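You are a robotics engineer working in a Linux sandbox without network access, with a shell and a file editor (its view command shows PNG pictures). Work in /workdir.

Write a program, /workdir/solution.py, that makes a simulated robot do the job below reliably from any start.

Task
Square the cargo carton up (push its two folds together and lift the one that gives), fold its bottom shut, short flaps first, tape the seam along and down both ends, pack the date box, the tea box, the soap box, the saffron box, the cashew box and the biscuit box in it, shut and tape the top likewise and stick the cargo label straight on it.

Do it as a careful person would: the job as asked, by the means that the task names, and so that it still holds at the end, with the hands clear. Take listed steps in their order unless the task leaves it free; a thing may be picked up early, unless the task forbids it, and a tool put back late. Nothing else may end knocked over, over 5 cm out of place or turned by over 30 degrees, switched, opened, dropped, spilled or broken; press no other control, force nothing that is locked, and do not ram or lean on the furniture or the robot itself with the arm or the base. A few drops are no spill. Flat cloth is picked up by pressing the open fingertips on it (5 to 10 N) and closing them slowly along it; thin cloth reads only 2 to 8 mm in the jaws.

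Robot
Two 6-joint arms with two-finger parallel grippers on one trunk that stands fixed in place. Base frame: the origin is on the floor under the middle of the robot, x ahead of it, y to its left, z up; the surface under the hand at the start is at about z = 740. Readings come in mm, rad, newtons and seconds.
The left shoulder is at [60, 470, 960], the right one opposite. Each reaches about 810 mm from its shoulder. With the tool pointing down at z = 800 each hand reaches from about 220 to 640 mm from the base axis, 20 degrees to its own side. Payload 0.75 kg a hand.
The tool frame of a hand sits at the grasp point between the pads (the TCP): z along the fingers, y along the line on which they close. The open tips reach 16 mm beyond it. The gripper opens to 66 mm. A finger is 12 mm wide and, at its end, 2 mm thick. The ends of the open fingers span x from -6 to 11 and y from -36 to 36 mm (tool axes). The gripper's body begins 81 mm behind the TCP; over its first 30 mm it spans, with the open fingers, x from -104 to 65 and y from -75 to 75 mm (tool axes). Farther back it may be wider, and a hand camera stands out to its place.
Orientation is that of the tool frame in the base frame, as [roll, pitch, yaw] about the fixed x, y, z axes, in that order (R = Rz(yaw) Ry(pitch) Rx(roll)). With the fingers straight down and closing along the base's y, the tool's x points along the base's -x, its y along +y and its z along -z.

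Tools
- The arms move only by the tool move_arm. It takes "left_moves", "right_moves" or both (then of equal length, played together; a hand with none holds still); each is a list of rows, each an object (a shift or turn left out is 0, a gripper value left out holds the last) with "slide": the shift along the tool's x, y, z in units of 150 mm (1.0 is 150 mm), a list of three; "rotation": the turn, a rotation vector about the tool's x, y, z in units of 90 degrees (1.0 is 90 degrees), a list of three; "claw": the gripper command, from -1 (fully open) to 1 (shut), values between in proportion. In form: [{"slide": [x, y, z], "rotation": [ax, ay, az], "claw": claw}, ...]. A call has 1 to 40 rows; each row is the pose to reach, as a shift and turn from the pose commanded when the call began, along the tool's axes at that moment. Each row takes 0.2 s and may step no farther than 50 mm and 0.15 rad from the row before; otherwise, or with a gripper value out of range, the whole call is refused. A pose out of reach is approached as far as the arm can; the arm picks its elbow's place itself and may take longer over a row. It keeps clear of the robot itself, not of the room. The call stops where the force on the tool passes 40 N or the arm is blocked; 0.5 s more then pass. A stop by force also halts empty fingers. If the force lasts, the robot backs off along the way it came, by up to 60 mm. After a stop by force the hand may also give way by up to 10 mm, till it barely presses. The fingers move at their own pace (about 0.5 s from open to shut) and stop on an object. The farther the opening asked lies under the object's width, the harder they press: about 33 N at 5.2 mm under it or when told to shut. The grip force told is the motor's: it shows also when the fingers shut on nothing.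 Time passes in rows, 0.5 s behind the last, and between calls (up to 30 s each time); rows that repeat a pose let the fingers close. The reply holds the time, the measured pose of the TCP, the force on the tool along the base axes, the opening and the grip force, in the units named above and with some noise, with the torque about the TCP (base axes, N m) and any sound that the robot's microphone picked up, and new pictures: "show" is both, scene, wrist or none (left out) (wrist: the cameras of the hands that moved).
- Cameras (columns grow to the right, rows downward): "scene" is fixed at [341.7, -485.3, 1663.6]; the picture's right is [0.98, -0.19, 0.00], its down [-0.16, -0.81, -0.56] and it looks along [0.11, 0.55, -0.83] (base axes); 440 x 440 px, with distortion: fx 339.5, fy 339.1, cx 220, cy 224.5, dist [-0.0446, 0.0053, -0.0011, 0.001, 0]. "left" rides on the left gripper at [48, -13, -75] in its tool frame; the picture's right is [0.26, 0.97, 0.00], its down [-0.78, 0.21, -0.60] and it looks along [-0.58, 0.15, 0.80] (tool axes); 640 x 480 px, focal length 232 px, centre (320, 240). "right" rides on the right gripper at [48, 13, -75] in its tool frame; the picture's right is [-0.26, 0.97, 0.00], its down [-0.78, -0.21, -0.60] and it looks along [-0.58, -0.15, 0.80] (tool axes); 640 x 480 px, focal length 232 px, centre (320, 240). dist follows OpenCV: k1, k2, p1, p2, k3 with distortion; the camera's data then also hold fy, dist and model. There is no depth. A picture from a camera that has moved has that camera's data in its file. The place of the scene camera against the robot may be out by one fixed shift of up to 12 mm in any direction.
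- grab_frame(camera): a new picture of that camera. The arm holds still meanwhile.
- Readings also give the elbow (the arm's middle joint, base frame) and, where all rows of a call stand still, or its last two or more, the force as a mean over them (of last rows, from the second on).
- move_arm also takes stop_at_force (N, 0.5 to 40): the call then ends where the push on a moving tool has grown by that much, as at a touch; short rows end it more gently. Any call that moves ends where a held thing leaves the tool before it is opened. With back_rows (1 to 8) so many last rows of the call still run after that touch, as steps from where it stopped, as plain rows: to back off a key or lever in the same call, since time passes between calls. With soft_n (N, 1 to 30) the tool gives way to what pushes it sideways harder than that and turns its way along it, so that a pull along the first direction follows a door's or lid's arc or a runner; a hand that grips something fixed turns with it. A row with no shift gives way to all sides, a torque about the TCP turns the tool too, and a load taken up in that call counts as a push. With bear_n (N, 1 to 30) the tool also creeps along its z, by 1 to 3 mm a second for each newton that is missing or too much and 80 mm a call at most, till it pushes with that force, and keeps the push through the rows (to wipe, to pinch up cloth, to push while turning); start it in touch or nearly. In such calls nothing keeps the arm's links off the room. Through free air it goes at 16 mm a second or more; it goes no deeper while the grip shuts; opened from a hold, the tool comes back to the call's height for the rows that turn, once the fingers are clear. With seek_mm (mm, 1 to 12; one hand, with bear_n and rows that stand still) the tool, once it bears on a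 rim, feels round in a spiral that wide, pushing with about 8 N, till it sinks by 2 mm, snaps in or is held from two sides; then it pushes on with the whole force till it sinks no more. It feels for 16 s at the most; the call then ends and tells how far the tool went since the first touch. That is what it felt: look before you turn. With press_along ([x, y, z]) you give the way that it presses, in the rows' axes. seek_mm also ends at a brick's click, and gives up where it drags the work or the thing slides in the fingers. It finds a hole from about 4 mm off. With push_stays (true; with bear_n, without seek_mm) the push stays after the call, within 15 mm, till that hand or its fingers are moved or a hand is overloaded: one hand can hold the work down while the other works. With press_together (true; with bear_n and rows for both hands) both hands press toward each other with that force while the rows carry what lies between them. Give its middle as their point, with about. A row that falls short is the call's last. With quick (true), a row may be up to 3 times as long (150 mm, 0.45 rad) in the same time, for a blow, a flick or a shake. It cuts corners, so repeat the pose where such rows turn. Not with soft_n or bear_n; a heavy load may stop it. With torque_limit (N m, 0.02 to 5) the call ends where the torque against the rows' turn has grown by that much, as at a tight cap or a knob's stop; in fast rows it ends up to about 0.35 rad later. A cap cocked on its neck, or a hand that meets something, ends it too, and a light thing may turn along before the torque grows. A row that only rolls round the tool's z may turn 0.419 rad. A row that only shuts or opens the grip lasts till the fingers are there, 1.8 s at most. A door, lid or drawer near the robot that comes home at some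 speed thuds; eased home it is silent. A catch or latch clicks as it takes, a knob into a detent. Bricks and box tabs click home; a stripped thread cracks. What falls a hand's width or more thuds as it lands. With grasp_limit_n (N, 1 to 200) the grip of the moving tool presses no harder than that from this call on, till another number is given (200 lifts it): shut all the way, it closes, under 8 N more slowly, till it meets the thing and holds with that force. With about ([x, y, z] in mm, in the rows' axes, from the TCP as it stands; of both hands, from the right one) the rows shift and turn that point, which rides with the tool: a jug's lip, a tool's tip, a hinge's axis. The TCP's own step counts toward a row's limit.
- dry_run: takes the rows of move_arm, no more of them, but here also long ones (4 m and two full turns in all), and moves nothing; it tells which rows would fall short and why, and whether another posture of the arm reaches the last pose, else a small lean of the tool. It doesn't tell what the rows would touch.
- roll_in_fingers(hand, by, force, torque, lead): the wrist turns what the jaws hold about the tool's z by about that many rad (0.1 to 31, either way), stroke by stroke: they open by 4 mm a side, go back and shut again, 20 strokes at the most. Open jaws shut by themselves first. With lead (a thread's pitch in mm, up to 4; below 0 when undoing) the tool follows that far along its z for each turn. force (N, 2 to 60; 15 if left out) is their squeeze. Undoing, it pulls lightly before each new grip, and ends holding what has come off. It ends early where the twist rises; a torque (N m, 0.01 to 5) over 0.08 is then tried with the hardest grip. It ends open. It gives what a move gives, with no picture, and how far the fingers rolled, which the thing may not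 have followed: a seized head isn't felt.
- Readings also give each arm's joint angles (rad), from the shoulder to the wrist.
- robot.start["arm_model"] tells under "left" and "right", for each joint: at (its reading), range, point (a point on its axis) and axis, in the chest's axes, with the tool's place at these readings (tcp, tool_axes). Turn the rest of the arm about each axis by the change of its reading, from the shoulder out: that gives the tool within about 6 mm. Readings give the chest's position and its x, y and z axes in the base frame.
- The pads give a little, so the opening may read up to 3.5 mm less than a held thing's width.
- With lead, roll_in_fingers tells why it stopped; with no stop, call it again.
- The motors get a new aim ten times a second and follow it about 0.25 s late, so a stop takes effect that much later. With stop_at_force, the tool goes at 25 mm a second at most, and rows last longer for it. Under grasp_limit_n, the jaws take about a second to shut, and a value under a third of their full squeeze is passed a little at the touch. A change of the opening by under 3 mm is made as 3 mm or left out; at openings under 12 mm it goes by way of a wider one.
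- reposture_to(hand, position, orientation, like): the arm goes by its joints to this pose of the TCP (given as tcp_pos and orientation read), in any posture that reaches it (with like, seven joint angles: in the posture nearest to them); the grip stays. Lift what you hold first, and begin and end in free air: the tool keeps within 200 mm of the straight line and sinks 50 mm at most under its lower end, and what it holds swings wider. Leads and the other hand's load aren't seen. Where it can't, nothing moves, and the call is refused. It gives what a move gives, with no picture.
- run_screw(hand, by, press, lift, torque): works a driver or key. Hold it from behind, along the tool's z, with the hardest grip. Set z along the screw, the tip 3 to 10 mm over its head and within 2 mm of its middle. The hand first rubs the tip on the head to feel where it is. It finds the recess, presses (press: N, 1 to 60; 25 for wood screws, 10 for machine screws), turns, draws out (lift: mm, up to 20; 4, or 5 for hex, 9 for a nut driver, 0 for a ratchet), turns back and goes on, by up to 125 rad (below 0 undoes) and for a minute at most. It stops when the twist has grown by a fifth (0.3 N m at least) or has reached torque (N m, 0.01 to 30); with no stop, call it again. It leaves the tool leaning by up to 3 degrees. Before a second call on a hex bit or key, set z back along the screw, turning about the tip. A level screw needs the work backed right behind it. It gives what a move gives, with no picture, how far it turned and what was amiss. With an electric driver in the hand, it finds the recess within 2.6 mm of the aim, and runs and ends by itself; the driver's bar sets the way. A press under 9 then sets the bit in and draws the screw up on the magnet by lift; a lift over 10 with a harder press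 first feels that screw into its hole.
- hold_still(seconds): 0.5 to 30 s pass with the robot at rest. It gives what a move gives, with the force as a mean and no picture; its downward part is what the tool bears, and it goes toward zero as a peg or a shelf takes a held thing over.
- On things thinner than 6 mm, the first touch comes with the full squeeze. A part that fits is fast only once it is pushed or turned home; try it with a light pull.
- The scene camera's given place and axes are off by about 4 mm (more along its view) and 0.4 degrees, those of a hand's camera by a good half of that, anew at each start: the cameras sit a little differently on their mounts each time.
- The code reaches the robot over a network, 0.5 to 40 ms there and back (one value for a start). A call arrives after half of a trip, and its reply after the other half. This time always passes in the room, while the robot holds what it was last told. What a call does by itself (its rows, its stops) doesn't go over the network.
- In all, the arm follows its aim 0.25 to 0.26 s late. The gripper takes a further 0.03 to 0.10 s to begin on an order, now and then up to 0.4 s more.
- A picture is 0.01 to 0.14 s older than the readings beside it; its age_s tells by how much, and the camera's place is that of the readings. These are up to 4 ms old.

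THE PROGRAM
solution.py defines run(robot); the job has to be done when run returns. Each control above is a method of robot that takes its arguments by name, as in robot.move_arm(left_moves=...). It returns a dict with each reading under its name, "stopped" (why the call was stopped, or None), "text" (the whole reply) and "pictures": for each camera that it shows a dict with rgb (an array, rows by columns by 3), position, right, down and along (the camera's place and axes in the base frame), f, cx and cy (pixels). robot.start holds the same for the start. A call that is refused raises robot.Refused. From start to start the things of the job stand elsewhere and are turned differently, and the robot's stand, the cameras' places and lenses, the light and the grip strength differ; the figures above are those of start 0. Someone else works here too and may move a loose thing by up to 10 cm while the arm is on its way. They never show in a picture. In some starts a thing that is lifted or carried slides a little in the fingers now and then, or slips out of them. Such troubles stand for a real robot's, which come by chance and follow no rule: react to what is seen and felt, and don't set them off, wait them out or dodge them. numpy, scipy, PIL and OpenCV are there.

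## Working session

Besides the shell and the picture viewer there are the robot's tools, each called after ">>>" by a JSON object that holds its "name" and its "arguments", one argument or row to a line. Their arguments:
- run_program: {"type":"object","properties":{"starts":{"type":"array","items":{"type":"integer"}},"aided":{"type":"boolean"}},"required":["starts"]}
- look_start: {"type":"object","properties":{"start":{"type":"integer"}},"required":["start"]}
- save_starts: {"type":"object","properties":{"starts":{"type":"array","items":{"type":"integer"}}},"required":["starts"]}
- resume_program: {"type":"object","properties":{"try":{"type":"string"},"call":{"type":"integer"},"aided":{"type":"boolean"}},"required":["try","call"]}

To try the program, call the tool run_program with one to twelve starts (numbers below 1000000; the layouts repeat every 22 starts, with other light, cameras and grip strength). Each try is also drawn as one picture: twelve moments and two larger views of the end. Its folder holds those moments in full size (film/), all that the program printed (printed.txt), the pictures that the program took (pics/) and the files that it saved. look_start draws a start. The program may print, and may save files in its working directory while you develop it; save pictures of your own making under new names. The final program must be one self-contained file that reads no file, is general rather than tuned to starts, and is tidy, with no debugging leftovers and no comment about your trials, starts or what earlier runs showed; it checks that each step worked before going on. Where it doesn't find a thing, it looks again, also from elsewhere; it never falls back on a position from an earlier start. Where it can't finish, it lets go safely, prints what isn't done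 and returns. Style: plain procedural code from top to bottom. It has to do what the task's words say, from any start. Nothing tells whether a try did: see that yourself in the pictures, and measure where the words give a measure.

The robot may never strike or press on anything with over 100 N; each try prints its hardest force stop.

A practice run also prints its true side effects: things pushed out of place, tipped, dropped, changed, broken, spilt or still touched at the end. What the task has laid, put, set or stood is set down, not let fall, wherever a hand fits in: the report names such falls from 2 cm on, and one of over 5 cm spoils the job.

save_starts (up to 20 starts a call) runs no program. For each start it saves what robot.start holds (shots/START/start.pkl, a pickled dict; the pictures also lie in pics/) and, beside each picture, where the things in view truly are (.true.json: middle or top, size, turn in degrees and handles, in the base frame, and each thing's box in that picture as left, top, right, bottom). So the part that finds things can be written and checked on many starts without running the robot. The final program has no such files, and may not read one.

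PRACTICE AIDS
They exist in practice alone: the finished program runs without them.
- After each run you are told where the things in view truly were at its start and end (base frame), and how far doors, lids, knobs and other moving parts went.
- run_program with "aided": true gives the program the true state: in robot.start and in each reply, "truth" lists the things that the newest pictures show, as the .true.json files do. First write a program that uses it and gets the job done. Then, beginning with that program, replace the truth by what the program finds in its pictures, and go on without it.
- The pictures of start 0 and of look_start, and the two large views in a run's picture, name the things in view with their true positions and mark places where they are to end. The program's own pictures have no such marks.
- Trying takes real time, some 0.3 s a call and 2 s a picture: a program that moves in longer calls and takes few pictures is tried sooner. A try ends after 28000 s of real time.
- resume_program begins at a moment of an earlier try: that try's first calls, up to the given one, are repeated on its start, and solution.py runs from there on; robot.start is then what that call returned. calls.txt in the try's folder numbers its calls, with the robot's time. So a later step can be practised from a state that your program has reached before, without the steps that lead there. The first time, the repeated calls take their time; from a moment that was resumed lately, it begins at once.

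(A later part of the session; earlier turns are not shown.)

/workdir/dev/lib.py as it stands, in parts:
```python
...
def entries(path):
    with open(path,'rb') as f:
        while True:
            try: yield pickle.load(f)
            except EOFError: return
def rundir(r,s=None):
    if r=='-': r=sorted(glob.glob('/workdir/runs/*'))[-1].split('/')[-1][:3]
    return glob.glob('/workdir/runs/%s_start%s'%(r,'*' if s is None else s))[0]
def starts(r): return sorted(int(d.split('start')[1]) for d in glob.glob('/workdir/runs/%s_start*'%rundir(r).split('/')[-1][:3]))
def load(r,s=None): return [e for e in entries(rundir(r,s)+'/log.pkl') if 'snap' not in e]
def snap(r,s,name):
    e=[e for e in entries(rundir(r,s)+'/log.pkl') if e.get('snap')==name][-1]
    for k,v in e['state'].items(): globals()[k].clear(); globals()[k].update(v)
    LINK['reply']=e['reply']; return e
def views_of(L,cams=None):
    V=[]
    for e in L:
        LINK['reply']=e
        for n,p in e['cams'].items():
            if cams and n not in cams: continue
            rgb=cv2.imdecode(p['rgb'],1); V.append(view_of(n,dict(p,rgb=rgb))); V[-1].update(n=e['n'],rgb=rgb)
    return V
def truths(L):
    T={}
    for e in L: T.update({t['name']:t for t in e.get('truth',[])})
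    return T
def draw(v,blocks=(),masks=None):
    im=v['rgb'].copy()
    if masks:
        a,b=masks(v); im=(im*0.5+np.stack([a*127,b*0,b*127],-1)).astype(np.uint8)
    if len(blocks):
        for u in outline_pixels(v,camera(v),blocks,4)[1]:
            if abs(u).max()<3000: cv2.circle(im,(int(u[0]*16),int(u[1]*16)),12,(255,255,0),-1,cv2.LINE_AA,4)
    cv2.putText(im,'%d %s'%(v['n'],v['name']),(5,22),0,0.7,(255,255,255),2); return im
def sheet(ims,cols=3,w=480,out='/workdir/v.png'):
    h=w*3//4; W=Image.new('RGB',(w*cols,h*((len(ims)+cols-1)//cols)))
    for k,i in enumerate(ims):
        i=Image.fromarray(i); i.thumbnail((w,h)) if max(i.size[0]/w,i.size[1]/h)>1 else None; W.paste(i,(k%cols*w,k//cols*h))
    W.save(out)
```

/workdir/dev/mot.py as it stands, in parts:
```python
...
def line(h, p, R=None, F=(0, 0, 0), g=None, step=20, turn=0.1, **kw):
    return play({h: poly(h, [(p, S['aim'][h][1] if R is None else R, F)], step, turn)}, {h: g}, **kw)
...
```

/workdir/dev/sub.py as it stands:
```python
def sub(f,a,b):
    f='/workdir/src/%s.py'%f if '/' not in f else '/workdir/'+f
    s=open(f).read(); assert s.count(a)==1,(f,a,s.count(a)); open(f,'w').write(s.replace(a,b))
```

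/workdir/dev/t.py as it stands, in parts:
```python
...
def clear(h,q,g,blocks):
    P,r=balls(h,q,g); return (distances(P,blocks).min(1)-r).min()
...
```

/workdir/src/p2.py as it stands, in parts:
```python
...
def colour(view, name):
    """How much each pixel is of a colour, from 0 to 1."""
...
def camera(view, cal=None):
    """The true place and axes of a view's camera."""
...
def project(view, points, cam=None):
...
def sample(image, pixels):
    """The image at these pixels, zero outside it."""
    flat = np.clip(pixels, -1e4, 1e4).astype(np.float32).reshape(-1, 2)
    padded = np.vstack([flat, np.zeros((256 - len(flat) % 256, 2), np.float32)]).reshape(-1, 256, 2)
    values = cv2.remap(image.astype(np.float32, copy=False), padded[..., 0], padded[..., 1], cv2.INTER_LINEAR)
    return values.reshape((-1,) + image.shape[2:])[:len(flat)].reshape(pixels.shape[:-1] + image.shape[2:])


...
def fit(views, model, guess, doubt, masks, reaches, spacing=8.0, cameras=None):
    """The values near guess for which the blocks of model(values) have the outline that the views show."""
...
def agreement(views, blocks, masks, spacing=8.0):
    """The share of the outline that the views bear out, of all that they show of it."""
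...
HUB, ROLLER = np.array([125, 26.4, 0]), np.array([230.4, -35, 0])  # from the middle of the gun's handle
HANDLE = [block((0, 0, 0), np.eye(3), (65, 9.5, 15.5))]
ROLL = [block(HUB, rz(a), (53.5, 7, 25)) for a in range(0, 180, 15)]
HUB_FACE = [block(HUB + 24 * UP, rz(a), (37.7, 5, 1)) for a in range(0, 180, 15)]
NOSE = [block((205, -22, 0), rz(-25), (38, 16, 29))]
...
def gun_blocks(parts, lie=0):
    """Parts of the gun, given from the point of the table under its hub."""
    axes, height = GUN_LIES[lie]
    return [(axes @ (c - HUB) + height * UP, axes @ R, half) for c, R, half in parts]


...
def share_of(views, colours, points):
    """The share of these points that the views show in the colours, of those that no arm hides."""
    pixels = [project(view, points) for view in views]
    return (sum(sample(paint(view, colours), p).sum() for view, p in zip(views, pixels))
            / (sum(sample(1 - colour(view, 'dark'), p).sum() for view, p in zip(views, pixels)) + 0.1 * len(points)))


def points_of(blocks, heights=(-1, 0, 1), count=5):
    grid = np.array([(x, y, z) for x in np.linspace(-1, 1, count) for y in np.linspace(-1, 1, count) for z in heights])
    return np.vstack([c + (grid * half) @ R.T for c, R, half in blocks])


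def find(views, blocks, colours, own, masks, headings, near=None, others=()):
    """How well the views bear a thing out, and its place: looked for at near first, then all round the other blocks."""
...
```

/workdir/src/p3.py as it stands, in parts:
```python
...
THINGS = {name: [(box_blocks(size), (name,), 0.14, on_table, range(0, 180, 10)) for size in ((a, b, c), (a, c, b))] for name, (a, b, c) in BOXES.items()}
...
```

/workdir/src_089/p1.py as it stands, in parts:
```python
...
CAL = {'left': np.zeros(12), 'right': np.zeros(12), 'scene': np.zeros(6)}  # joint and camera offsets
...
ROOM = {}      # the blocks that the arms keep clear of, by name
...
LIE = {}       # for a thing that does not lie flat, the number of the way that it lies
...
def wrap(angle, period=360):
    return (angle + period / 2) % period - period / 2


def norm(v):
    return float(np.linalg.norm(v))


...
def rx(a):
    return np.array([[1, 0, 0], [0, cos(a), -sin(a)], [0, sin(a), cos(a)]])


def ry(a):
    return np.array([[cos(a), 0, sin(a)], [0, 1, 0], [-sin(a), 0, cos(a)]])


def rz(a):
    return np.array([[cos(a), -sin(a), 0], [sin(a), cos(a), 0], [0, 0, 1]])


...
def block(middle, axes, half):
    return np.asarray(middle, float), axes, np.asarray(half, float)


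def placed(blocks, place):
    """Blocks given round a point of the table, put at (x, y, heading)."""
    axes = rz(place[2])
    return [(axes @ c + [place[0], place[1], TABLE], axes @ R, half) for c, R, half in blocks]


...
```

```bash
cd /workdir; for s in 67 68 69 70 71 72 73 74 75 76 77 78; do echo "## $s"; grep -E 'DROP|NEED|locate gun|drag gun|laid.*(False|t[1-9])|locate (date|tea|soap|saff|cash|bisc).*calls [1-9]|see (find_f|carry)' runs/091_start$s/out.txt | grep -v "^5[0-9] locate" | cut -c1-130 | head -14; done; cat /tmp/dry_p.txt | cut -c1-200
```

```text
## 67
92 see carry_by_flap [477.9  17.9 828.4] 101 skew -3 [] moved 1 err [ 2.8 -4.4 -0.2] -0.1 true wall [92.0] tilt 0 
97 !! DROP stand_up/carry_by_flap/emulate:2091 27 34 [ 427.6   12.7 1064.7]
106 see find_fallen_carton [428.8 -26.8 876.8] 133 skew 5 [-2 -1  4 -1] moved 2 err [-0.9  4.2  0.8] -0.7 true wall [86.8] tilt 90
110 see carry_by_flap [429.7 -30.5 876.8] 134 skew 4 [ 0  0  2 -1] moved 4 err [ 1.7 -1.5  0.8] 0.4 true wall [86.8] tilt 90 
121 see carry_by_flap [393.1 -34.7 876.8] 147 skew 5 [0 0 3 0] moved 8 err [ 2.7 -1.7  0.8] 0.9 true wall [85.7] tilt 90 
175 !! DROP lay_tape/travel/emulate:2091 10 30 [ 620.8 -355.9  989.9]
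175 NEED tape_seam/lay_tape/need:1992 the tape gun slipped
210 NEED locate/locate/need:1992 the gun is nowhere to be seen
## 68
92 see carry_by_flap [477.1  16.2 828.4] 90 skew -3 [] moved 3 err [ 2.2 -0.9 -0.2] -0.2 true wall [91.9] tilt 0 
98 !! DROP stand_up/carry_by_flap/emulate:2091 30 34 [ 437.9   21.8 1058.6]
107 see find_fallen_carton [426.1 -27.  876.8] 143 skew 5 [ 1  2  2 -1] moved 1 err [0.4 1.2 0.8] -0.3 true wall [85.4] tilt 90 
111 see carry_by_flap [425.7 -27.  876.8] 142 skew 6 [ 0  0  3 -1] moved 0 err [-0.3  1.5  0.8] -0.5 true wall [85.4] tilt 90 
121 see carry_by_flap [402.2 -41.3 876.8] 146 skew 6 [ 0  0  5 -1] moved 3 err [0.1 1.6 0.8] -0.2 true wall [85.4] tilt 90 
172 !! DROP lay_tape/travel/emulate:2091 11 30 [ 628.8 -368.7  997.5]
172 NEED tape_seam/lay_tape/need:1992 the tape gun slipped
202 NEED locate/locate/need:1992 the gun is nowhere to be seen
## 69
70 locate tea [236.4 526.5  -5.7] off inf err [-0.5  1.4  0.3] calls 18
110 see carry_by_flap [482.9  15.1 828.4] 91 skew -3 [] moved 4 err [ 4.1 -2.9 -0.2] 0.1 true wall [92.0] tilt 0 
115 !! DROP stand_up/carry_by_flap/emulate:2091 11 34 [ 369.    14.6 1011.7]
124 see find_fallen_carton [331.4  15.2 828.4] 89 skew 3 [] moved 49 err [ 0.5 -3.6 -0.2] 0.4 true wall [84.9] tilt 0 
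128 see carry_by_flap [332.2  11.8 828.1] 89 skew 6 [] moved 4 err [ 1.4 -3.1 -0.2] 0.3 true wall [84.9] tilt 0 
140 see carry_by_flap [395.5 -32.1 876.8] 146 skew 8 [-1  3  6 -2] moved 9 err [-0.8  1.8  0.8] -0.1 true wall [84.8] tilt 90 
191 !! DROP lay_tape/travel/emulate:2091 9 29 [ 569.8 -376.6  978.2]
191 NEED tape_seam/lay_tape/need:1992 the tape gun slipped
200 locate gun [ 588.7 -394.4  125.4] off inf err [17.7 17.8  0.4] calls 2
208 drag gun [ 588.7 -394.4  125.4] [ 645.8 -353.8  125.4]
211 locate gun [ 589.  -395.2  125.2] off inf err [17.8 16.7  0.2] calls 0
211 drag gun [ 589.  -395.2  125.2] [ 531.8 -435.6  125.2]
214 locate gun [ 588.9 -394.1  125.2] off inf err [17.7 17.9  0.2] calls 0
214 drag gun [ 588.9 -394.1  125.2] [ 646.1 -353.7  125.2]
## 70
92 see carry_by_flap [475.2  16.8 828.5] 89 skew -2 [] moved 2 err [ 0.4  0.1 -0.2] -0.4 true wall [91.9] tilt 0 
103 see carry_by_flap [390.9 -30.8 876.8] 146 skew 5 [2 1 1 1] moved 12 err [1.1 1.2 0.8] -0.2 true wall [85.1] tilt 90 
156 !! DROP lay_tape/travel/emulate:2091 11 28 [ 594.1 -362.   997. ]
156 NEED tape_seam/lay_tape/need:1992 the tape gun slipped
190 NEED locate/locate/need:1992 the gun is nowhere to be seen
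## 71
63 locate tea [379.2 493.3 120.8] off inf err [-9.2 -0.2  1.8] calls 11
103 see carry_by_flap [486.4  18.4 828.4] 101 skew -2 [] moved 2 err [ 1.6  3.  -0.2] 1.4 true wall [92.1] tilt 0 
115 see carry_by_flap [387.  -32.5 876.8] 147 skew 4 [ 3 -2 -1 -1] moved 14 err [0.8 2.2 0.8] 0.6 true wall [86.4] tilt 90 
153 drag gun [ 722.  -306.8   82.7] [ 702.  -306.8   82.7]
156 locate gun [ 713.6 -309.6   81.4] off 9 err [ 6.5  8.4 -0.6] calls 0
162 locate gun [ 691.6 -309.6   82.9] off 11 err [5.9 7.7 0.9] calls 0
162 drag gun [ 691.6 -309.6   82.9] [ 651.6 -309.6   82.9]
165 locate gun [ 692.5 -308.7   82.5] off 1 err [5.9 8.4 0.5] calls 0
171 locate gun [ 651.6 -306.6   82.8] off 3 err [5.8 7.6 0.8] calls 0
171 drag gun [ 651.6 -306.6   82.8] [ 651.6 -306.6   61.8]
176 locate gun [ 649.3 -305.3   83.1] off 3 err [4.1 9.  1.1] calls 2
185 locate gun [ 649.5 -302.2   62.7] off 5 err [ 7.1 11.2  0.7] calls 2
188 locate gun [ 653.2 -304.5   62.7] off 4 err [10.9  8.9  0.7] calls 0
232 locate gun [ 590.  -309.8   81.5] off 4 err [9.1 8.2 1.5] calls 0
## 72
92 see carry_by_flap [458.5  16.4 828.5] 90 skew -2 [] moved 1 err [ 0.1  0.  -0.2] -0.4 true wall [92.0] tilt 0 
97 !! DROP stand_up/carry_by_flap/emulate:2091 19 33 [ 387.8    4.8 1057.6]
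106 see find_fallen_carton [377.5 -16.8 828. ] 129 skew 6 [] moved 49 err [ 0.6  2.  -0.2] 0.8 true wall [84.0] tilt 0 
106 NEED travel/travel/need:1992 a pose is out of the left arm's reach
## 73
92 see carry_by_flap [479.   16.2 828.1] 90 skew -5 [] moved 3 err [ 0.5 -5.5 -0.2] -0.9 true wall [92.1] tilt 0 
97 !! DROP stand_up/carry_by_flap/emulate:2091 22 34 [ 407.     6.7 1062.6]
114 NEED see_carton/see_carton/need:1992 the carton is not to be seen as it should be
## 74
93 see carry_by_flap [532.6  16.3 828.4] 88 skew -3 [] moved 4 err [ 1.  -1.3 -0.2] 0.1 true wall [92.1] tilt 0 
105 see carry_by_flap [396.  -30.2 876.8] 147 skew 4 [-2  1  4  6] moved 10 err [ 0.6 -1.1  0.8] 1.5 true wall [84.8] tilt 90 
159 !! DROP lay_tape/travel/emulate:2091 3 29 [ 636.1 -410.8  937.5]
159 NEED tape_seam/lay_tape/need:1992 the tape gun slipped
166 locate gun [ 643.  -361.4   32.3] off 82 err [ 1.  -0.1 -0.7] calls 0
277 !! DROP lay_box/travel/emulate:2091 1 11 [405.7 480.1 877.3]
279 laid tea False [0 0 0 0] [481.  24. -85.] y49 t0
288 locate tea [398.9 492.5 135.6] off 95 err [ 3.5  2.9 -0.4] calls 9
## 75
92 see carry_by_flap [497.2  18.8 828.3] 103 skew -4 [] moved 3 err [ 3.6 -5.9 -0.2] -0.1 true wall [92.0] tilt 0 
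97 !! DROP stand_up/carry_by_flap/emulate:2091 7 34 [386.1  -2.2 978. ]
114 NEED see_carton/see_carton/need:1992 the carton is not to be seen as it should be
## 76
80 see carry_by_flap [480.6  14.6 828.4] 99 skew -3 [] moved 1 err [-0.5 -1.6 -0.2] -0.1 true wall [92.1] tilt 0 
91 see carry_by_flap [390.4 -30.6 876.8] 148 skew 6 [ 2  0 -1 -2] moved 13 err [-1.3  2.5  0.8] 0.7 true wall [85.5] tilt 90 
128 drag gun [ 585.3 -359.5   99.6] [ 565.3 -359.5   99.6]
137 locate gun [ 578.6 -361.2   93.6] off 15 err [-5.8  2.4 -0.4] calls 0
152 !! DROP lay_tape/travel/emulate:2091 3 27 [ 613.7 -413.   930.9]
152 NEED tape_seam/lay_tape/need:1992 the tape gun slipped
159 locate gun [ 612.2 -376.7  113.8] off 71 err [-7.   1.2 -0.2] calls 0
167 drag gun [ 612.2 -376.7  113.8] [ 572.2 -376.7  113.8]
170 locate gun [ 612.9 -376.9  113.1] off 1 err [-7.4  0.2 -0.9] calls 0
176 locate gun [ 571.2 -375.8  113.6] off 1 err [-8.1  0.9 -0.4] calls 0
176 drag gun [ 571.2 -375.8  113.6] [ 511.2 -375.8  113.6]
181 locate gun [ 570.5 -377.3  114. ] off 2 err [-8.3 -0.1 -0. ] calls 2
188 locate gun [ 511.8 -377.3  113.9] off 2 err [-7.1  1.8 -0.1] calls 0
188 drag gun [ 511.8 -377.3  113.9] [ 471.8 -377.3  113.9]
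## 77
92 see carry_by_flap [476.6  16.7 828.2] 89 skew -5 [] moved 5 err [ 2.6 -3.8 -0.2] -0.5 true wall [92.0] tilt 0 
102 see carry_by_flap [392.8 -37.1 876.8] 146 skew 4 [ 0  6  5 -2] moved 7 err [ 5.7 -4.2  0.8] 0.4 true wall [84.4] tilt 90 
145 locate gun [ 614.9 -338.4   68.1] off 2 err [1.9 2.  0.1] calls 2
156 !! DROP lay_tape/travel/emulate:2091 18 32 [ 625.3 -287.9 1077.8]
156 NEED tape_seam/lay_tape/need:1992 the tape gun slipped
188 NEED locate/locate/need:1992 the gun is nowhere to be seen
## 78
92 see carry_by_flap [455.8  16.9 828.5] 90 skew -2 [] moved 2 err [-1.4  1.5 -0.2] -1.3 true wall [91.8] tilt 0 
102 see carry_by_flap [386.  -32.8 876.8] 147 skew 4 [ 0  1  1 -2] moved 15 err [-1.6  0.1  0.8] -0.2 true wall [85.4] tilt 90 
145 locate gun [ 527.5 -387.9  102.4] off 2 err [-10.2   2.7  -0.6] calls 2
157 !! DROP lay_tape/travel/emulate:2091 12 25 [ 598.9 -352.7 1021.8]
157 NEED tape_seam/lay_tape/need:1992 the tape gun slipped
185 NEED locate/locate/need:1992 the gun is nowhere to be seen
0 917s cpu 24 drag carton [416. 110.  14.]->[460.  90.  12.] cost 4 drag gun [ 709. -349.   91.]->[ 669. -349.   91.] drag gun [ 669. -349.   91.]->[ 609. -349.   91.] drag gun [ 609. -349.   91.]->[ 
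1 881s cpu 16 drag carton [429. 105.  -9.]->[460. 110.  12.] cost 0 | slide_carton:62 r strain -5; slide_carton:63 r strain -5; stick_label:85 arms 3; stick_label:95 l carton -9
2 882s cpu 14 drag carton [433. 125.   3.]->[460.  90.  12.] cost 2 | slide_carton:62 r strain -5; slide_carton:63 r strain -5; stick_label:85 arms 3; stick_label:95 l carton -9
3 882s cpu 16 drag carton [371. 129.  -1.]->[480. 130.   0.] cost 0 | take_box:108 l beam 9; take_box:109 l beam 9; take_box:114 l beam 0; slide_carton:62 r strain -5; slide_carton:63 r strain -5; tak
4 884s cpu 14 drag carton [427. 143.   2.]->[460. 130.  12.] cost 0 | slide_carton:62 r strain -5; slide_carton:63 r strain -5; stick_label:85 arms 3; stick_label:95 l carton -9
5 926s cpu 27 drag carton [392. 117.  12.]->[440. 150.  12.] cost 12 drag gun [ 706. -315.   84.]->[ 646. -315.   84.] drag gun [ 646. -315.   84.]->[ 646. -315.   63.] drag gun [ 586. -315.   84.]->[
6 865s cpu 58 drag carton [371. 136.   3.]->[460. 130.   0.] cost 11 | carry_by_flap/travel:481 l beam 4; carry_by_flap:168 l beam 11; slide_carton:62 r strain -5; slide_carton:63 r strain -5; take_la
7 881s cpu 48 drag carton [373. 119.  -0.]->[460. 130.   0.] cost 11 | carry_by_flap/travel:481 l beam 4; carry_by_flap:168 l beam 11; slide_carton:62 r strain -5; slide_carton:63 r strain -5; take_la
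8 871s cpu 17 drag carton [480. 139.  -1.]->[520. 110.   0.] cost 11 cashew 18/-20 | table_under:89 r label 0; open_tube:106 r label 3; slide_carton:62 r strain -5; slide_carton:63 r strain -5; stick_
9 895s cpu 22 drag carton [479. 140.  -2.]->[480. 130.  12.] cost 6 free [ 0. 10.] saffron 1010/0 drag saffron [670. 224.  63.]->[590. 284.  63.] free [ 0. 10.] | take_box:114 l cashew 0; slide_carton
10 914s cpu 16 drag carton [471. 134.   7.]->[460. 130.  12.] cost 0 drag gun [ 597. -339.  100.]->[ 577. -339.  100.] drag gun [ 577. -339.  100.]->[ 577. -339.   79.] drag gun [ 517. -339.  100.]->[
11 914s cpu 14 drag carton [309. 112.  -1.]->[500. 110. -12.] cost 0 | take_box:108 l beam 10; take_box:114 l beam 4; slide_carton:62 r strain -5; slide_carton:63 r strain -5; stick_label:85 arms 3; s
12 878s cpu 13 drag carton [369.  85.  14.]->[480.  90.   0.] cost 10 | slide_carton:62 r strain -5; slide_carton:63 r strain -5; stick_label:85 arms 3; stick_label:95 l carton -9
13 900s cpu 13 drag carton [485. 141.  -2.]->[540. 130.   0.] cost 8 drag gun [ 634. -339.   83.]->[ 634. -339.   62.] drag gun [ 594. -339.   83.]->[ 634. -339.   83.] | take_box:108 l soap 3; slide_
14 869s cpu 13 drag carton [511. 177.  -1.]->[520. 130. -12.] cost 2 | slide_carton:62 r strain -5; slide_carton:63 r strain -5; stick_label:85 arms 3; stick_label:95 l carton -9
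15 882s cpu 14 drag carton [381. 120.   0.]->[480. 130.   0.] cost 4 | slide_carton:62 r strain -5; slide_carton:63 r strain -5; take_label:37 r beam -9; take_label:39 r beam -5; take_label:42 r beam 
16 883s cpu 13 drag carton [373. 100.  29.]->[500. 110. -12.] cost 0 | slide_carton:62 r strain -5; slide_carton:63 r strain -5; stick_label:85 arms 3; stick_label:95 l carton -9
17 884s cpu 15 drag carton [473. 139.  -3.]->[460. 130.  12.] cost 4 | take_box:114 l cashew 1; slide_carton:62 r strain -5; slide_carton:63 r strain -5; stick_label:85 arms 3; stick_label:95 l carton
18 892s cpu 17 drag carton [381. 103.   5.]->[480. 130.   0.] cost 0 | slide_carton:62 r strain -5; slide_carton:63 r strain -5; stick_label:85 arms 3; stick_label:95 l carton -9
19 903s cpu 18 drag carton [430.  55.   2.]->[480.  70.  12.] cost 0 drag gun [ 630. -412.   81.]->[ 630. -412.   60.] drag gun [ 590. -392.   81.]->[ 630. -412.   81.] | slide_carton:62 r strain -5; 
0 917s cpu 34 drag carton [425. 104.  18.]->[460.  90.  12.] cost 2 drag gun [ 707. -361.   94.]->[ 647. -361.   94.] drag gun [ 647. -361.   94.]->[ 587. -361.   94.] drag gun [ 587. -361.   94.]->[ 
1 883s cpu 12 drag carton [436. 118. -12.]->[460. 110.  12.] cost 0 biscuit 16/20 | slide_carton:62 r strain -5; slide_carton:63 r strain -5; stick_label:85 arms 3; stick_label:95 l carton -9
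2 880s cpu 11 drag carton [439. 114.   3.]->[500.  50.   0.] cost 0 | slide_carton:62 r strain -5; slide_carton:63 r strain -5; stick_label:85 arms 3; stick_label:95 l carton -9
3 883s cpu 14 drag carton [367. 137.   3.]->[480. 150.   0.] cost 0 | take_box:108 l beam 9; take_box:109 l beam 9; take_box:114 l beam -1; slide_carton:62 r strain -5; slide_carton:63 r strain -5; ta
4 884s cpu 13 drag carton [429. 134.   3.]->[460. 130.  12.] cost 0 | slide_carton:62 r strain -5; slide_carton:63 r strain -5; stick_label:85 arms 3; stick_label:95 l carton -9
5 928s cpu 18 drag carton [383. 120.   8.]->[460. 150.  12.] cost 0 drag gun [ 697. -314.   82.]->[ 657. -294.   82.] drag gun [ 657. -294.   82.]->[ 657. -294.   61.] drag gun [ 597. -314.   82.]->[ 
6 870s cpu 11 drag carton [374. 137.   2.]->[460. 130.   0.] cost 11 | carry_by_flap/travel:481 l beam 4; carry_by_flap:168 l beam 11; slide_carton:62 r strain -5; slide_carton:63 r strain -5; take_la
7 883s cpu 26 drag carton [368. 127.  -2.]->[480.  90. -12.] cost 13 | table_under:89 r label 0; open_tube:106 r label 3; slide_carton:62 r strain -5; slide_carton:63 r strain -5; take_label:37 r beam
8 871s cpu 14 drag carton [470. 132.   1.]->[520. 110.   0.] cost 7 | table_under:89 r label 3; slide_carton:62 r strain -5; slide_carton:63 r strain -5; stick_label:85 arms 3; stick_label:95 l carton
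9 895s cpu 15 drag carton [471. 138.   1.]->[480. 130.  12.] cost 5 saffron 1010/0 drag saffron [668. 207.  64.]->[568. 247.  64.] | slide_carton:62 r strain -5; slide_carton:63 r strain -5; stick_lab
10 917s cpu 16 drag carton [453. 128.   8.]->[460. 130.  12.] cost 0 drag gun [ 590. -348.   98.]->[ 570. -348.   98.] drag gun [ 570. -348.   98.]->[ 530. -328.   98.] drag gun [ 530. -348.   98.]->[
11 912s cpu 54 drag carton [309. 107.   3.]->[480.  90.   0.] cost 3 | take_box:108 l beam 10; take_box:114 l beam 10; slide_carton:62 r strain -5; slide_carton:63 r strain -5; stick_label:85 arms 3; 
12 878s cpu 44 drag carton [376.  65.  13.]->[480.  70.   0.] cost 9 | slide_carton:62 r strain -5; slide_carton:63 r strain -5; stick_label:85 arms 3; stick_label:95 l carton -9
13 877s cpu 51 drag carton [468. 127.   3.]->[540. 130.   0.] cost 8 | slide_carton:62 r strain -5; slide_carton:63 r strain -5; stick_label:85 arms 3; stick_label:95 l carton -9
14 868s cpu 30 drag carton [529. 176.   3.]->[480. 170.   0.] cost 1 | slide_carton:62 r strain -5; slide_carton:63 r strain -5; stick_label:85 arms 3; stick_label:95 l carton -9
15 883s cpu 34 drag carton [369. 138.   0.]->[480. 130.   0.] cost 1 | slide_carton:62 r strain -5; slide_carton:63 r strain -5; take_label:37 r beam -7; take_label:39 r beam -3; take_label:42 r beam 
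16 887s cpu 17 drag carton [382. 104.  27.]->[520. 110. -12.] cost 0 | slide_carton:62 r strain -5; slide_carton:63 r strain -5; stick_label:85 arms 3; stick_label:95 l carton -9
17 884s cpu 12 drag carton [466. 135.   0.]->[460. 110.  12.] cost 2 | take_box:114 l cashew 2; slide_carton:62 r strain -5; slide_carton:63 r strain -5; stick_label:85 arms 3; stick_label:95 l carton
18 893s cpu 17 drag carton [388.  99.   6.]->[460. 150.  12.] cost 1 | slide_carton:62 r strain -5; slide_carton:63 r strain -5; stick_label:85 arms 3; stick_label:95 l carton -9
19 909s cpu 16 drag carton [418.  47.   2.]->[480.  50.  12.] cost 0 drag gun [ 632. -425.   82.]->[ 632. -425.   61.] drag gun [ 572. -425.   82.]->[ 632. -425.   82.] | slide_carton:62 r strain -5; 
0 916s cpu 28 drag carton [430. 105.  20.]->[460.  90.  12.] cost 6 drag gun [ 712. -360.   94.]->[ 652. -360.   94.] drag gun [ 652. -360.   94.]->[ 592. -360.   94.] drag gun [ 592. -360.   94.]->[ 
1 880s cpu 13 drag carton [435. 110.  -7.]->[460. 110.  12.] cost 0 biscuit 13/20 | slide_carton:62 r strain -5; slide_carton:63 r strain -5; stick_label:85 arms 3; stick_label:95 l carton -9
2 880s cpu 13 drag carton [434. 106.  -3.]->[480.  70.   0.] cost 2 | slide_carton:62 r strain -5; slide_carton:63 r strain -5; stick_label:85 arms 3; stick_label:95 l carton -9
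3 883s cpu 15 drag carton [366. 133.   1.]->[480. 150.   0.] cost 0 | take_box:108 l beam 7; take_box:109 l beam 7; take_box:114 l beam -12; slide_carton:62 r strain -5; slide_carton:63 r strain -5; c
4 884s cpu 15 drag carton [410. 138.   2.]->[480. 110.   0.] cost 0 | slide_carton:62 r strain -5; slide_carton:63 r strain -5; stick_label:85 arms 3; stick_label:95 l carton -9
5 926s cpu 22 drag carton [406. 101.  13.]->[460. 130.  12.] cost 0 drag gun [ 712. -330.   79.]->[ 652. -330.   79.] drag gun [ 652. -330.   79.]->[ 652. -330.   58.] drag gun [ 612. -310.   79.]->[ 
6 871s cpu 14 drag carton [363. 137.   2.]->[480.  70. -12.] cost 12 | table_under:89 r label 0; open_tube:106 r label 4; slide_carton:62 r strain -5; slide_carton:63 r strain -5; take_label:37 r beam
7 881s cpu 11 drag carton [370. 135.   1.]->[460. 130.   0.] cost 11 | carry_by_flap/travel:481 l beam 4; carry_by_flap:168 l beam 11; slide_carton:62 r strain -5; slide_carton:63 r strain -5; take_la
8 871s cpu 13 drag carton [479. 133.  -2.]->[540. 110.   0.] cost 8 cashew 12/-20 | slide_carton:62 r strain -5; slide_carton:63 r strain -5; stick_label:85 arms 3; stick_label:95 l carton -9
9 895s cpu 15 drag carton [463. 137.  -2.]->[480. 130.  12.] cost 5 saffron 30/20 drag saffron [659. 227.  66.]->[579. 267.  66.] | slide_carton:62 r strain -5; slide_carton:63 r strain -5; stick_labe
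10 905s cpu 14 cost 0 drag gun [ 592. -344.   98.]->[ 572. -344.   98.] drag gun [ 572. -344.   98.]->[ 532. -324.   98.] drag gun [ 532. -344.   98.]->[ 592. -344.   98.] | slide_carton:62 r strain -
11 914s cpu 14 drag carton [318. 117.   3.]->[520. 110. -12.] cost 0 | slide_carton:62 r strain -5; slide_carton:63 r strain -5; stick_label:85 arms 3; stick_label:95 l carton -9
12 880s cpu 13 drag carton [375.  72.  12.]->[480.  70.   0.] cost 2 | take_gun:67 r strain -5; take_gun:69 r strain -5; take_gun:73 r strain -4; put_gun_down:97 r strain -5; put_gun_down:98 r strain 
13 878s cpu 10 drag carton [475. 136.   1.]->[520. 150.   0.] cost 6 free [ 0. 10.] free [ 0. 10.] | table_under:89 r label 5; take_box:108 l soap 4; slide_carton:62 r strain -5; slide_carton:63 r str
14 868s cpu 12 drag carton [507. 166.   2.]->[520. 130. -12.] cost 2 | slide_carton:62 r strain -5; slide_carton:63 r strain -5; stick_label:85 arms 3; stick_label:95 l carton -9
15 881s cpu 11 drag carton [372. 132.  -2.]->[500. 150.   0.] cost 4 | slide_carton:62 r strain -5; slide_carton:63 r strain -5; take_label:37 r beam 0; take_label:39 r beam 4; stick_label:85 arms 3; 
16 890s cpu 12 drag carton [371.  96.  31.]->[500. 110. -12.] cost 1 | slide_carton:62 r strain -5; slide_carton:63 r strain -5; stick_label:85 arms 3; stick_label:95 l carton -9
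17 884s cpu 10 drag carton [465. 126.   0.]->[520. 130.   0.] cost 2 | slide_carton:62 r strain -5; slide_carton:63 r strain -5; stick_label:85 arms 3; stick_label:95 l carton -9
18 893s cpu 12 drag carton [386. 107.   7.]->[480. 130.   0.] cost 0 | slide_carton:62 r strain -5; slide_carton:63 r strain -5; stick_label:85 arms 3; stick_label:95 l carton -9
19 909s cpu 14 drag carton [441.  43.   6.]->[480.  50.  12.] cost 4 drag gun [ 641. -424.   80.]->[ 621. -424.   80.] drag gun [ 621. -424.   80.]->[ 581. -404.   80.] drag gun [ 581. -424.   80.]->[
```

```bash
cd /workdir; grep -c FAIL /tmp/dry_p.txt; grep -o "FAIL[^|]*" /tmp/dry_p.txt | cut -c1-150; for s in 71 74 76; do grep -E 'DROP|laid|locate (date|tea|soap|saff|cash|bisc)|== end' runs/091_start$s/out.txt | cut -c1-110|tail -9; done; python3 - <<'E'
exec(open('/workdir/dev/lib.py').read())
ims=[]
for s in (67,68,69,70,77,78):
    L=load('091',s); t=truths(L)['red tape gun']; print(s,t['centre'],t['yaw'],t['tilt'],t['handles'])
    E=[e for e in L if e['stage']=='tape1' and 'right' in e['cams'] and ('sweep' in e['tag'] or 'look_at' in e['tag'] or 'put_gun' in e['tag']) and any(x['name']=='red tape gun' for x in e.get('truth',[]))]
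    CAL.update(E[0]['cal']); V=views_of(E); v=max(V,key=lambda v:colour(v,'red').sum()); ims.append(draw(v))
sheet(ims,3,520)
E
```

```text
0
333 locate saffron [516.1 487.8  98. ] off 8 err [-7.3  2.3  3. ] calls 0
349 laid saffron True [ 1  0  7 30] [-52. -36. -87.] y-1 t0
352 locate cashew [627.2 339.3  22. ] off 9 err [-5.2  5.8  1. ] calls 0
362 locate cashew [627.2 336.9  21.7] off 2 err [-6.3  4.5  0.7] calls 0
372 locate cashew [625.2 332.7  20. ] off 5 err [-6.2  4.2  1. ] calls 0
388 laid cashew True [ 0  0 16  0] [-55.  47. -49.] y1 t0
391 locate biscuit [655.7 462.4  53.3] off 10 err [-7.7  2.9  1.3] calls 0
407 laid biscuit True [ 0  3  0 34] [-56. -40. -58.] y-1 t0
408 == end 828 s, cpu 103
279 laid tea False [0 0 0 0] [481.  24. -85.] y49 t0
288 locate tea [398.9 492.5 135.6] off 95 err [ 3.5  2.9 -0.4] calls 9
307 laid tea True [ 0 33  0  0] [ 49. -42. -78.] y1 t0
326 laid soap True [ 3  0 24  0] [-48.  34. -83.] y-1 t0
345 laid saffron True [ 0  2  5 31] [-49. -41. -87.] y1 t0
356 locate cashew [704.5 289.7  92. ] off 32 err [-0.9  4.   4. ] calls 0
384 laid cashew True [ 0  0 19  0] [-51.  46. -49.] y0 t0
403 laid biscuit True [ 0  4  0 35] [-51. -50. -58.] y1 t0
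404 == end 806 s, cpu 68
324 laid tea True [ 0 34  0  0] [ 50. -38. -78.] y0 t0
343 laid soap True [ 2  0 32  0] [-50.  34. -83.] y1 t0
362 laid saffron True [ 0  0 10 32] [-50. -41. -87.] y2 t0
373 !! DROP lay_box/travel/emulate:2091 3 11 [615.8 317.1 912.7]
375 laid cashew False [0 0 0 0] [ 299. -209.  -86.] y-3 t0
377 locate cashew [617.4 299.3  84.3] off 81 err [-3.3  4.   0.3] calls 2
396 laid cashew True [ 0  0 28  0] [-51.  44. -49.] y-1 t0
415 laid biscuit True [ 0  0  0 33] [-59. -43. -58.] y1 t0
416 == end 874 s, cpu 125
67 [567.0, -540.0, 767.0] 157.0 175 [[646.0, -593.0, 760.0]]
68 [543.0, -473.0, 767.0] 119.0 175 [[573.0, -563.0, 760.0]]
69 [514.0, -516.0, 767.0] 153.0 176 [[589.0, -574.0, 761.0]]
70 [554.0, -553.0, 767.0] 152.0 174 [[628.0, -612.0, 758.0]]
77 [489.0, -513.0, 767.0] 112.0 174 [[507.0, -606.0, 758.0]]
78 [565.0, -594.0, 767.0] 146.0 174 [[633.0, -660.0, 758.0]]
```

View /workdir/v.png

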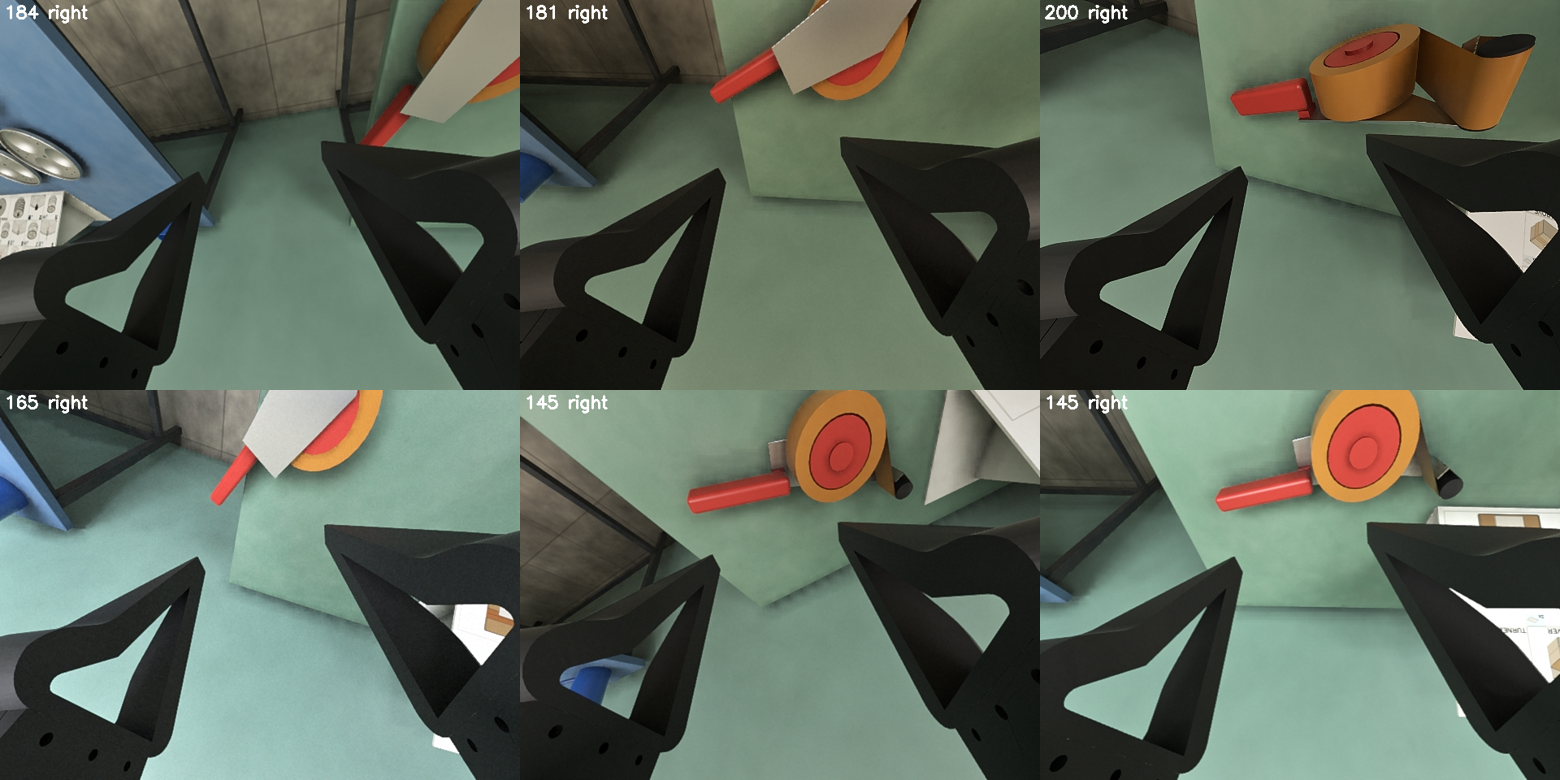

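```bash
cd /workdir; python3 - <<'E'
exec(open('/workdir/dev/lib.py').read())
for r,s in (('091',69),('089',53),('085',1)):
    L=load(r,s); old=None; out=[]
    for e in L:
        for t in e.get('truth',[]):
            if t['name']=='red tape gun' and not len(e['held'].get('right',()) if e['held'].get('right') is not None else ()):
                k=(round(t['centre'][2]/4),round(t['tilt']/10))
                if k!=old: out.append('%d %s y%.0f t%.0f h%s'%(e['n'],t['centre'],t['yaw'],t['tilt'],t['handles'][0])); old=k
    print(r,s,*out,sep='\n  ')
# rectified views of flipped guns
ims=[]
for s in (69,67,70):
    L=load('091',s); t=truths(L)['red tape gun']; g=[e for e in entries(rundir('091',s)+'/log.pkl') if 'snap' in e][-1]['H']['gauge']
    E=[e for e in L[-(500 if s==69 else 32):] if e['cams'] and any(x['name']=='red tape gun' and x['tilt']>170 for x in e.get('truth',[]))]
    CAL.update(E[0]['cal']); V=views_of(E[-40:])
    h=np.array(t['handles'][0])-g; R=rz(t['yaw'])
    X,Y=np.meshgrid(np.arange(-100,300,0.8),np.arange(150,-150,-0.8)); P=np.stack([X,Y,0*X],-1)@R.T+[h[0],h[1],798]
    def q(v):
        px=project(v,P); ok=sample(1-colour(v,'dark'),px); return ok[100:300,100:450].mean()*(camera(v)[0][2]-798)/norm(camera(v)[0]-h-R@[125,0,0])
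    for v in sorted(V,key=q)[-(2 if s==69 else 2):]:
        im=sample(v['rgb'].astype(np.float32),project(v,P)).astype(np.uint8)
        for x in range(-100,300,50): cv2.line(im,(int((x+100)/.8),0),(int((x+100)/.8),375),(0,0,255),1)
        for y in range(-150,150,50): cv2.line(im,(0,int((150-y)/.8)),(500,int((150-y)/.8)),(0,0,255),1)
        cv2.putText(im,'%d %d %s'%(s,v['n'],v['name']),(5,22),0,0.6,(255,255,255),2); ims.append(im)
sheet(ims,3,500)
E
```

```text
091
  69
  1 [523.0, -371.0, 769.0] y80 t0 h[524.0, -466.0, 769.0]
  189 [613.0, -422.0, 789.0] y125 t90 h[667.0, -499.0, 772.0]
  223 [583.0, -445.0, 793.0] y138 t129 h[645.0, -515.0, 777.0]
  224 [515.0, -498.0, 768.0] y156 t174 h[593.0, -551.0, 762.0]
  226 [515.0, -497.0, 767.0] y156 t175 h[594.0, -551.0, 761.0]
  235 [514.0, -506.0, 768.0] y155 t174 h[592.0, -561.0, 761.0]
  243 [515.0, -513.0, 767.0] y154 t176 h[591.0, -569.0, 761.0]
  245 [513.0, -516.0, 767.0] y153 t174 h[589.0, -574.0, 761.0]
  247 [514.0, -515.0, 767.0] y153 t176 h[590.0, -573.0, 761.0]
089
  53
  1 [623.0, -371.0, 769.0] y80 t0 h[624.0, -466.0, 769.0]
  171 [620.0, -418.0, 789.0] y119 t90 h[666.0, -500.0, 772.0]
  200 [702.0, -396.0, 793.0] y91 t75 h[708.0, -489.0, 776.0]
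  201 [684.0, -398.0, 789.0] y98 t90 h[698.0, -490.0, 772.0]
  214 [811.0, -391.0, 769.0] y74 t0 h[801.0, -486.0, 769.0]
085
  1
  1 [630.0, -358.0, 769.0] y65 t0 h[605.0, -450.0, 769.0]
  188 [629.0, -362.0, 773.0] y64 t2 h[604.0, -453.0, 776.0]
  189 [630.0, -363.0, 769.0] y64 t0 h[605.0, -455.0, 769.0]
```

View /workdir/v.png

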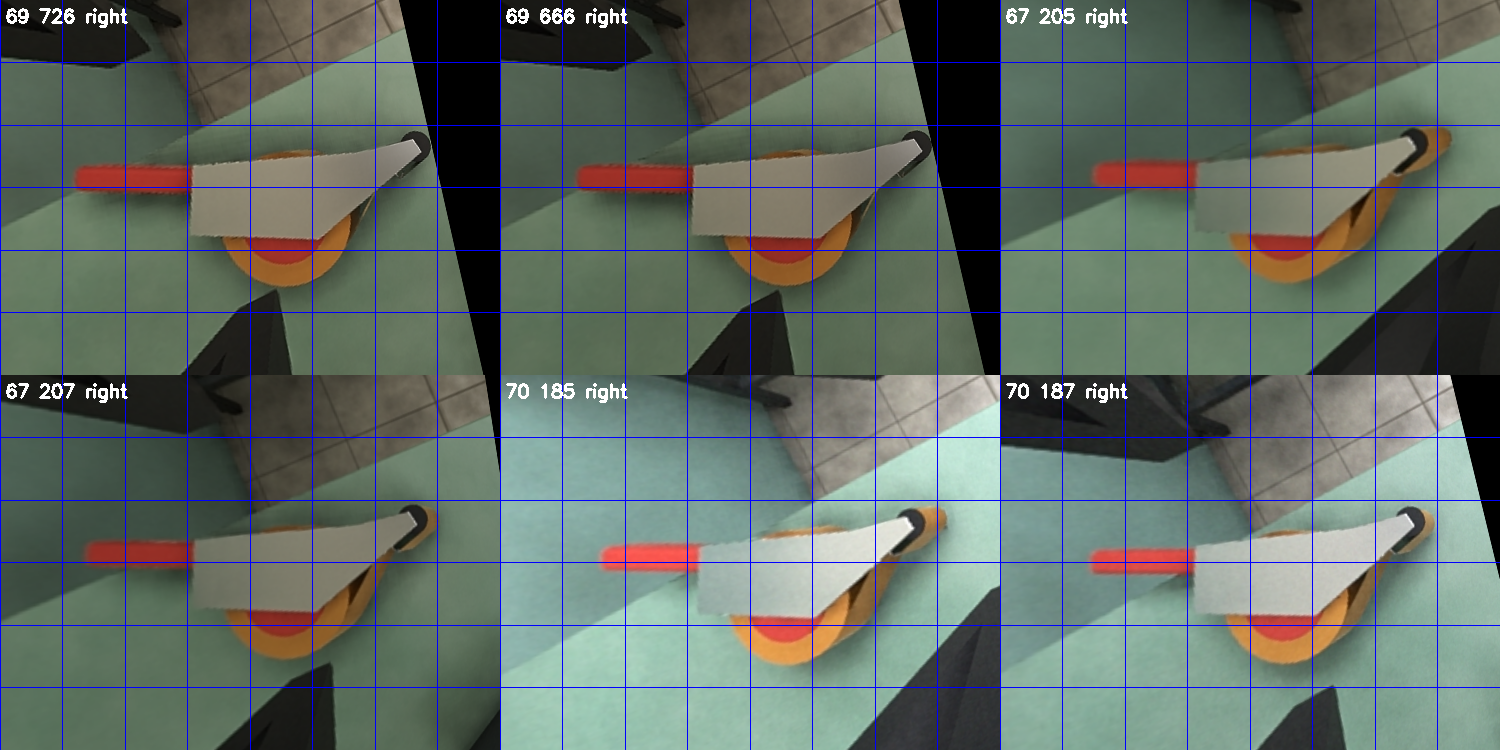

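```bash
cd /workdir; cp -r src src_091; python3 - <<'E'
import sys; sys.path.insert(0,'dev')
from sub import sub
sub('p2',"""GUN_LIES = [(np.eye(3), 29.0), (ry(-21) @ rx(-90), 53.5), (ry(-7) @ rx(90), 59.5)]  # flat or on edge: its axes and its hub's height
""","""PLATE = [block((100, 12, -28), np.eye(3), (47, 29, 1))]
GUN_LIES = [(np.eye(3), 29.0), (ry(-21) @ rx(-90), 53.5), (ry(-4) @ rx(180), 29.0)]  # flat, on edge, upside down: axes and hub's height
""")
sub('p3',"""THINGS['gun'] = ([(gun_blocks(HANDLE + HUB_FACE), ('red',), 0.6, red_on_rest, range(0, 360, 10))]
                 + [(gun_blocks(HANDLE + ROLL + NOSE, lie), ('red', 'brown'), 0.4, gun_on_table, range(0, 360, 10)) for lie in (1, 2)])
""","""THINGS['gun'] = [(gun_blocks(HANDLE + HUB_FACE), ('red',), 0.6, red_on_rest, range(0, 360, 10)),
                 (gun_blocks(HANDLE + ROLL + NOSE, 1), ('red', 'brown'), 0.4, gun_on_table, range(0, 360, 10)),
                 (gun_blocks(HANDLE + ROLL + NOSE + PLATE, 2), ('red', 'brown'), 0.25, on_table, range(0, 360, 10))]
""")
E
cat > dev/t22.py <<'E'
# offline: recognise fallen guns in groups of views
import sys; exec(open('/workdir/dev/lib.py').read())
for a in sys.argv[2:]: exec(a)
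CASES=[('091',67,179,192),('091',68,175,186),('091',69,196,215),('091',69,226,245),('091',70,160,172),('091',77,160,172),('091',78,160,172),('089',53,172,185),('091',74,162,168),('091',76,156,170)]
for k in eval(sys.argv[1]):
    r,s,n0,n1=CASES[k]; L=load(r,s); snap(r,s,'tape1'); ROOM.pop('gun',None); LIE.clear()
    g=[e for e in entries(rundir(r,s)+'/log.pkl') if 'snap' in e][-1]['H']['gauge']
    oth=[b for o in THINGS if o!='gun' for b in ROOM.get(o,())]
    groups=[]; 
    for e in L:
        if n0<=e['n']<=n1 and e['cams'] and 'look_at' in e['tag']+'' or n0<=e['n']<=n1 and e['cams'] and any(x in e['tag'] for x in ('put_gun','sweep','locate','come_over','drag')):
            key='sweep' if 'sweep' in e['tag'] or e['tag'].split('/')[-1].startswith('locate') else e['tag'].split('/')[-1].split(':')[0]+('' if 'look_at' not in e['tag'] else '_at')
            if groups and groups[-1][0]==key and (key=='sweep' or e['n']==groups[-1][1][-1]['n']+1): groups[-1][1].append(e)
            else: groups.append((key,[e]))
    for key,E in groups[:5]:
        t=truths([e for e in L if e['n']<=E[-1]['n']+(12 if key=='put_gun_down' else 0)])['red tape gun']; lie=int(round(t['tilt']/90)); V=views_of(E)
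        hub=np.r_[(np.array(t['handles'][0])-g+rz(t['yaw'])@GUN_LIES[lie][0]@HUB)[:2],t['yaw']]
        near=None if key=='sweep' else hub+[50,40,-20]
        a=[find(V,*THINGS['gun'][j],near,oth) for j in range(3)]; j=int(np.argmax([x[0]-0.05*(i>0) for i,x in enumerate(a)]))
        print(s,E[0]['n'],key,len(V),'lie',lie,*['%.2f'%x[0] for x in a],'OK ' if j==lie else 'BAD',np.r_[a[j][1][:2]-hub[:2],wrap(a[j][1][2]-hub[2])].round(),flush=True)
E
(timeout 570 python3 dev/t22.py 0,1,2,3,4 > /tmp/a.txt 2>&1 &) ; timeout 570 python3 dev/t22.py 5,6,7,8,9; sleep 20; cat /tmp/a.txt
```

```text
77 162 put_gun_down 2 lie 2 0.00 0.31 0.58 OK  [ 0.  8. -1.]
77 165 look_at 1 lie 2 0.01 0.00 0.41 OK  [ 0.  2. -1.]
77 167 sweep 4 lie 2 0.00 0.00 0.64 OK  [ 1.  3. -1.]
78 163 put_gun_down 2 lie 2 0.00 0.49 0.78 OK  [-11.  10.  -4.]
78 166 sweep 4 lie 2 0.00 0.00 0.69 OK  [-13.   4.  -1.]
53 173 put_gun_down 2 lie 1 0.00 0.68 0.11 OK  [-2.  2.  1.]
53 184 come_over 2 lie 1 0.08 0.03 0.09 BAD [-32. -22.   3.]
74 165 put_gun_down 2 lie 0 0.79 0.28 0.00 OK  [ 5.  1. -1.]
76 158 put_gun_down 2 lie 0 0.91 0.26 0.17 OK  [-6.  2. -0.]
76 169 come_over 2 lie 0 0.60 0.34 0.36 OK  [-6.  1. -1.]
67 181 put_gun_down 2 lie 2 0.00 0.24 0.68 OK  [-4. -0. -0.]
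67 184 look_at 1 lie 2 0.00 0.16 0.31 OK  [-4. -2. -1.]
67 186 sweep 4 lie 2 0.00 0.01 0.67 OK  [-2. -0. -1.]
68 178 put_gun_down 2 lie 2 0.00 0.25 0.50 OK  [-3.  2. -0.]
68 181 look_at 1 lie 2 0.00 0.00 0.29 OK  [12.  6. -6.]
68 183 sweep 2 lie 2 0.00 0.00 0.58 OK  [-1.  2.  0.]
69 197 put_gun_down 2 lie 1 0.00 0.48 0.00 OK  [  6. -14.  -1.]
69 200 look_at 1 lie 1 0.17 0.10 0.01 BAD [-15.  -7.  -7.]
69 210 come_over 2 lie 1 0.02 0.77 0.25 OK  [  8. -15.  -1.]
69 213 come_over 2 lie 1 0.02 0.76 0.26 OK  [  8. -16.  -0.]
69 226 drag 1 lie 2 0.01 0.00 0.40 OK  [ 1.  6. -3.]
69 228 look_at 1 lie 2 0.02 0.02 0.41 OK  [-6.  1. -1.]
```

```bash
cd /workdir; cat > dev/t23.py <<'E'
import sys; exec(open('/workdir/dev/lib.py').read())
for a in sys.argv[1:]: exec(a)
ims=[]
for r,s,n in (('091',69,228),('091',69,666),('091',70,185),('091',69,200),('089',53,184),('091',69,210)):
    L=load(r,s); snap(r,s,'tape1'); g=[e for e in entries(rundir(r,s)+'/log.pkl') if 'snap' in e][-1]['H']['gauge']
    E=[e for e in L if n<=e['n']<=n+1 and 'right' in e['cams']][:1]; V=views_of(E); t=truths([e for e in L if e['n']<=n+1])['red tape gun']; lie=int(round(t['tilt']/90))
    hub=np.r_[(np.array(t['handles'][0])-g+rz(t['yaw'])@GUN_LIES[lie][0]@HUB)[:2],t['yaw']]
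    b,col,own,masks,_=THINGS['gun'][lie]; p=fit(V,lambda v:placed(b,v),hub,(10,10,10),masks,(10,5,3),5.0); f=placed(b,p)
    print(s,n,lie,(p-hub).round(),'agree %.2f'%agreement(V,f,masks,5.0),['%.2f'%share_of(V,c,points_of([x],(0,1),12)) for x,c in zip(f[:4:3],(col[:1],col))])
    ims.append(draw(V[0],f,masks))
sheet(ims,3,560)
E
python3 dev/t23.py
```

```text
69 228 2 [-7.  0. -1.] agree 0.51 ['0.64', '0.19']
69 666 2 [-3.  1. -1.] agree 0.70 ['0.58', '0.18']
70 185 2 [ 1.  6. -1.] agree 0.75 ['0.49', '0.28']
69 200 1 [-4.  1.  0.] agree 0.70 ['0.81', '0.87']
53 184 1 [-0.  4.  1.] agree 0.59 ['0.64', '0.85']
69 210 1 [-4.  2.  0.] agree 0.77 ['0.79', '0.79']
```

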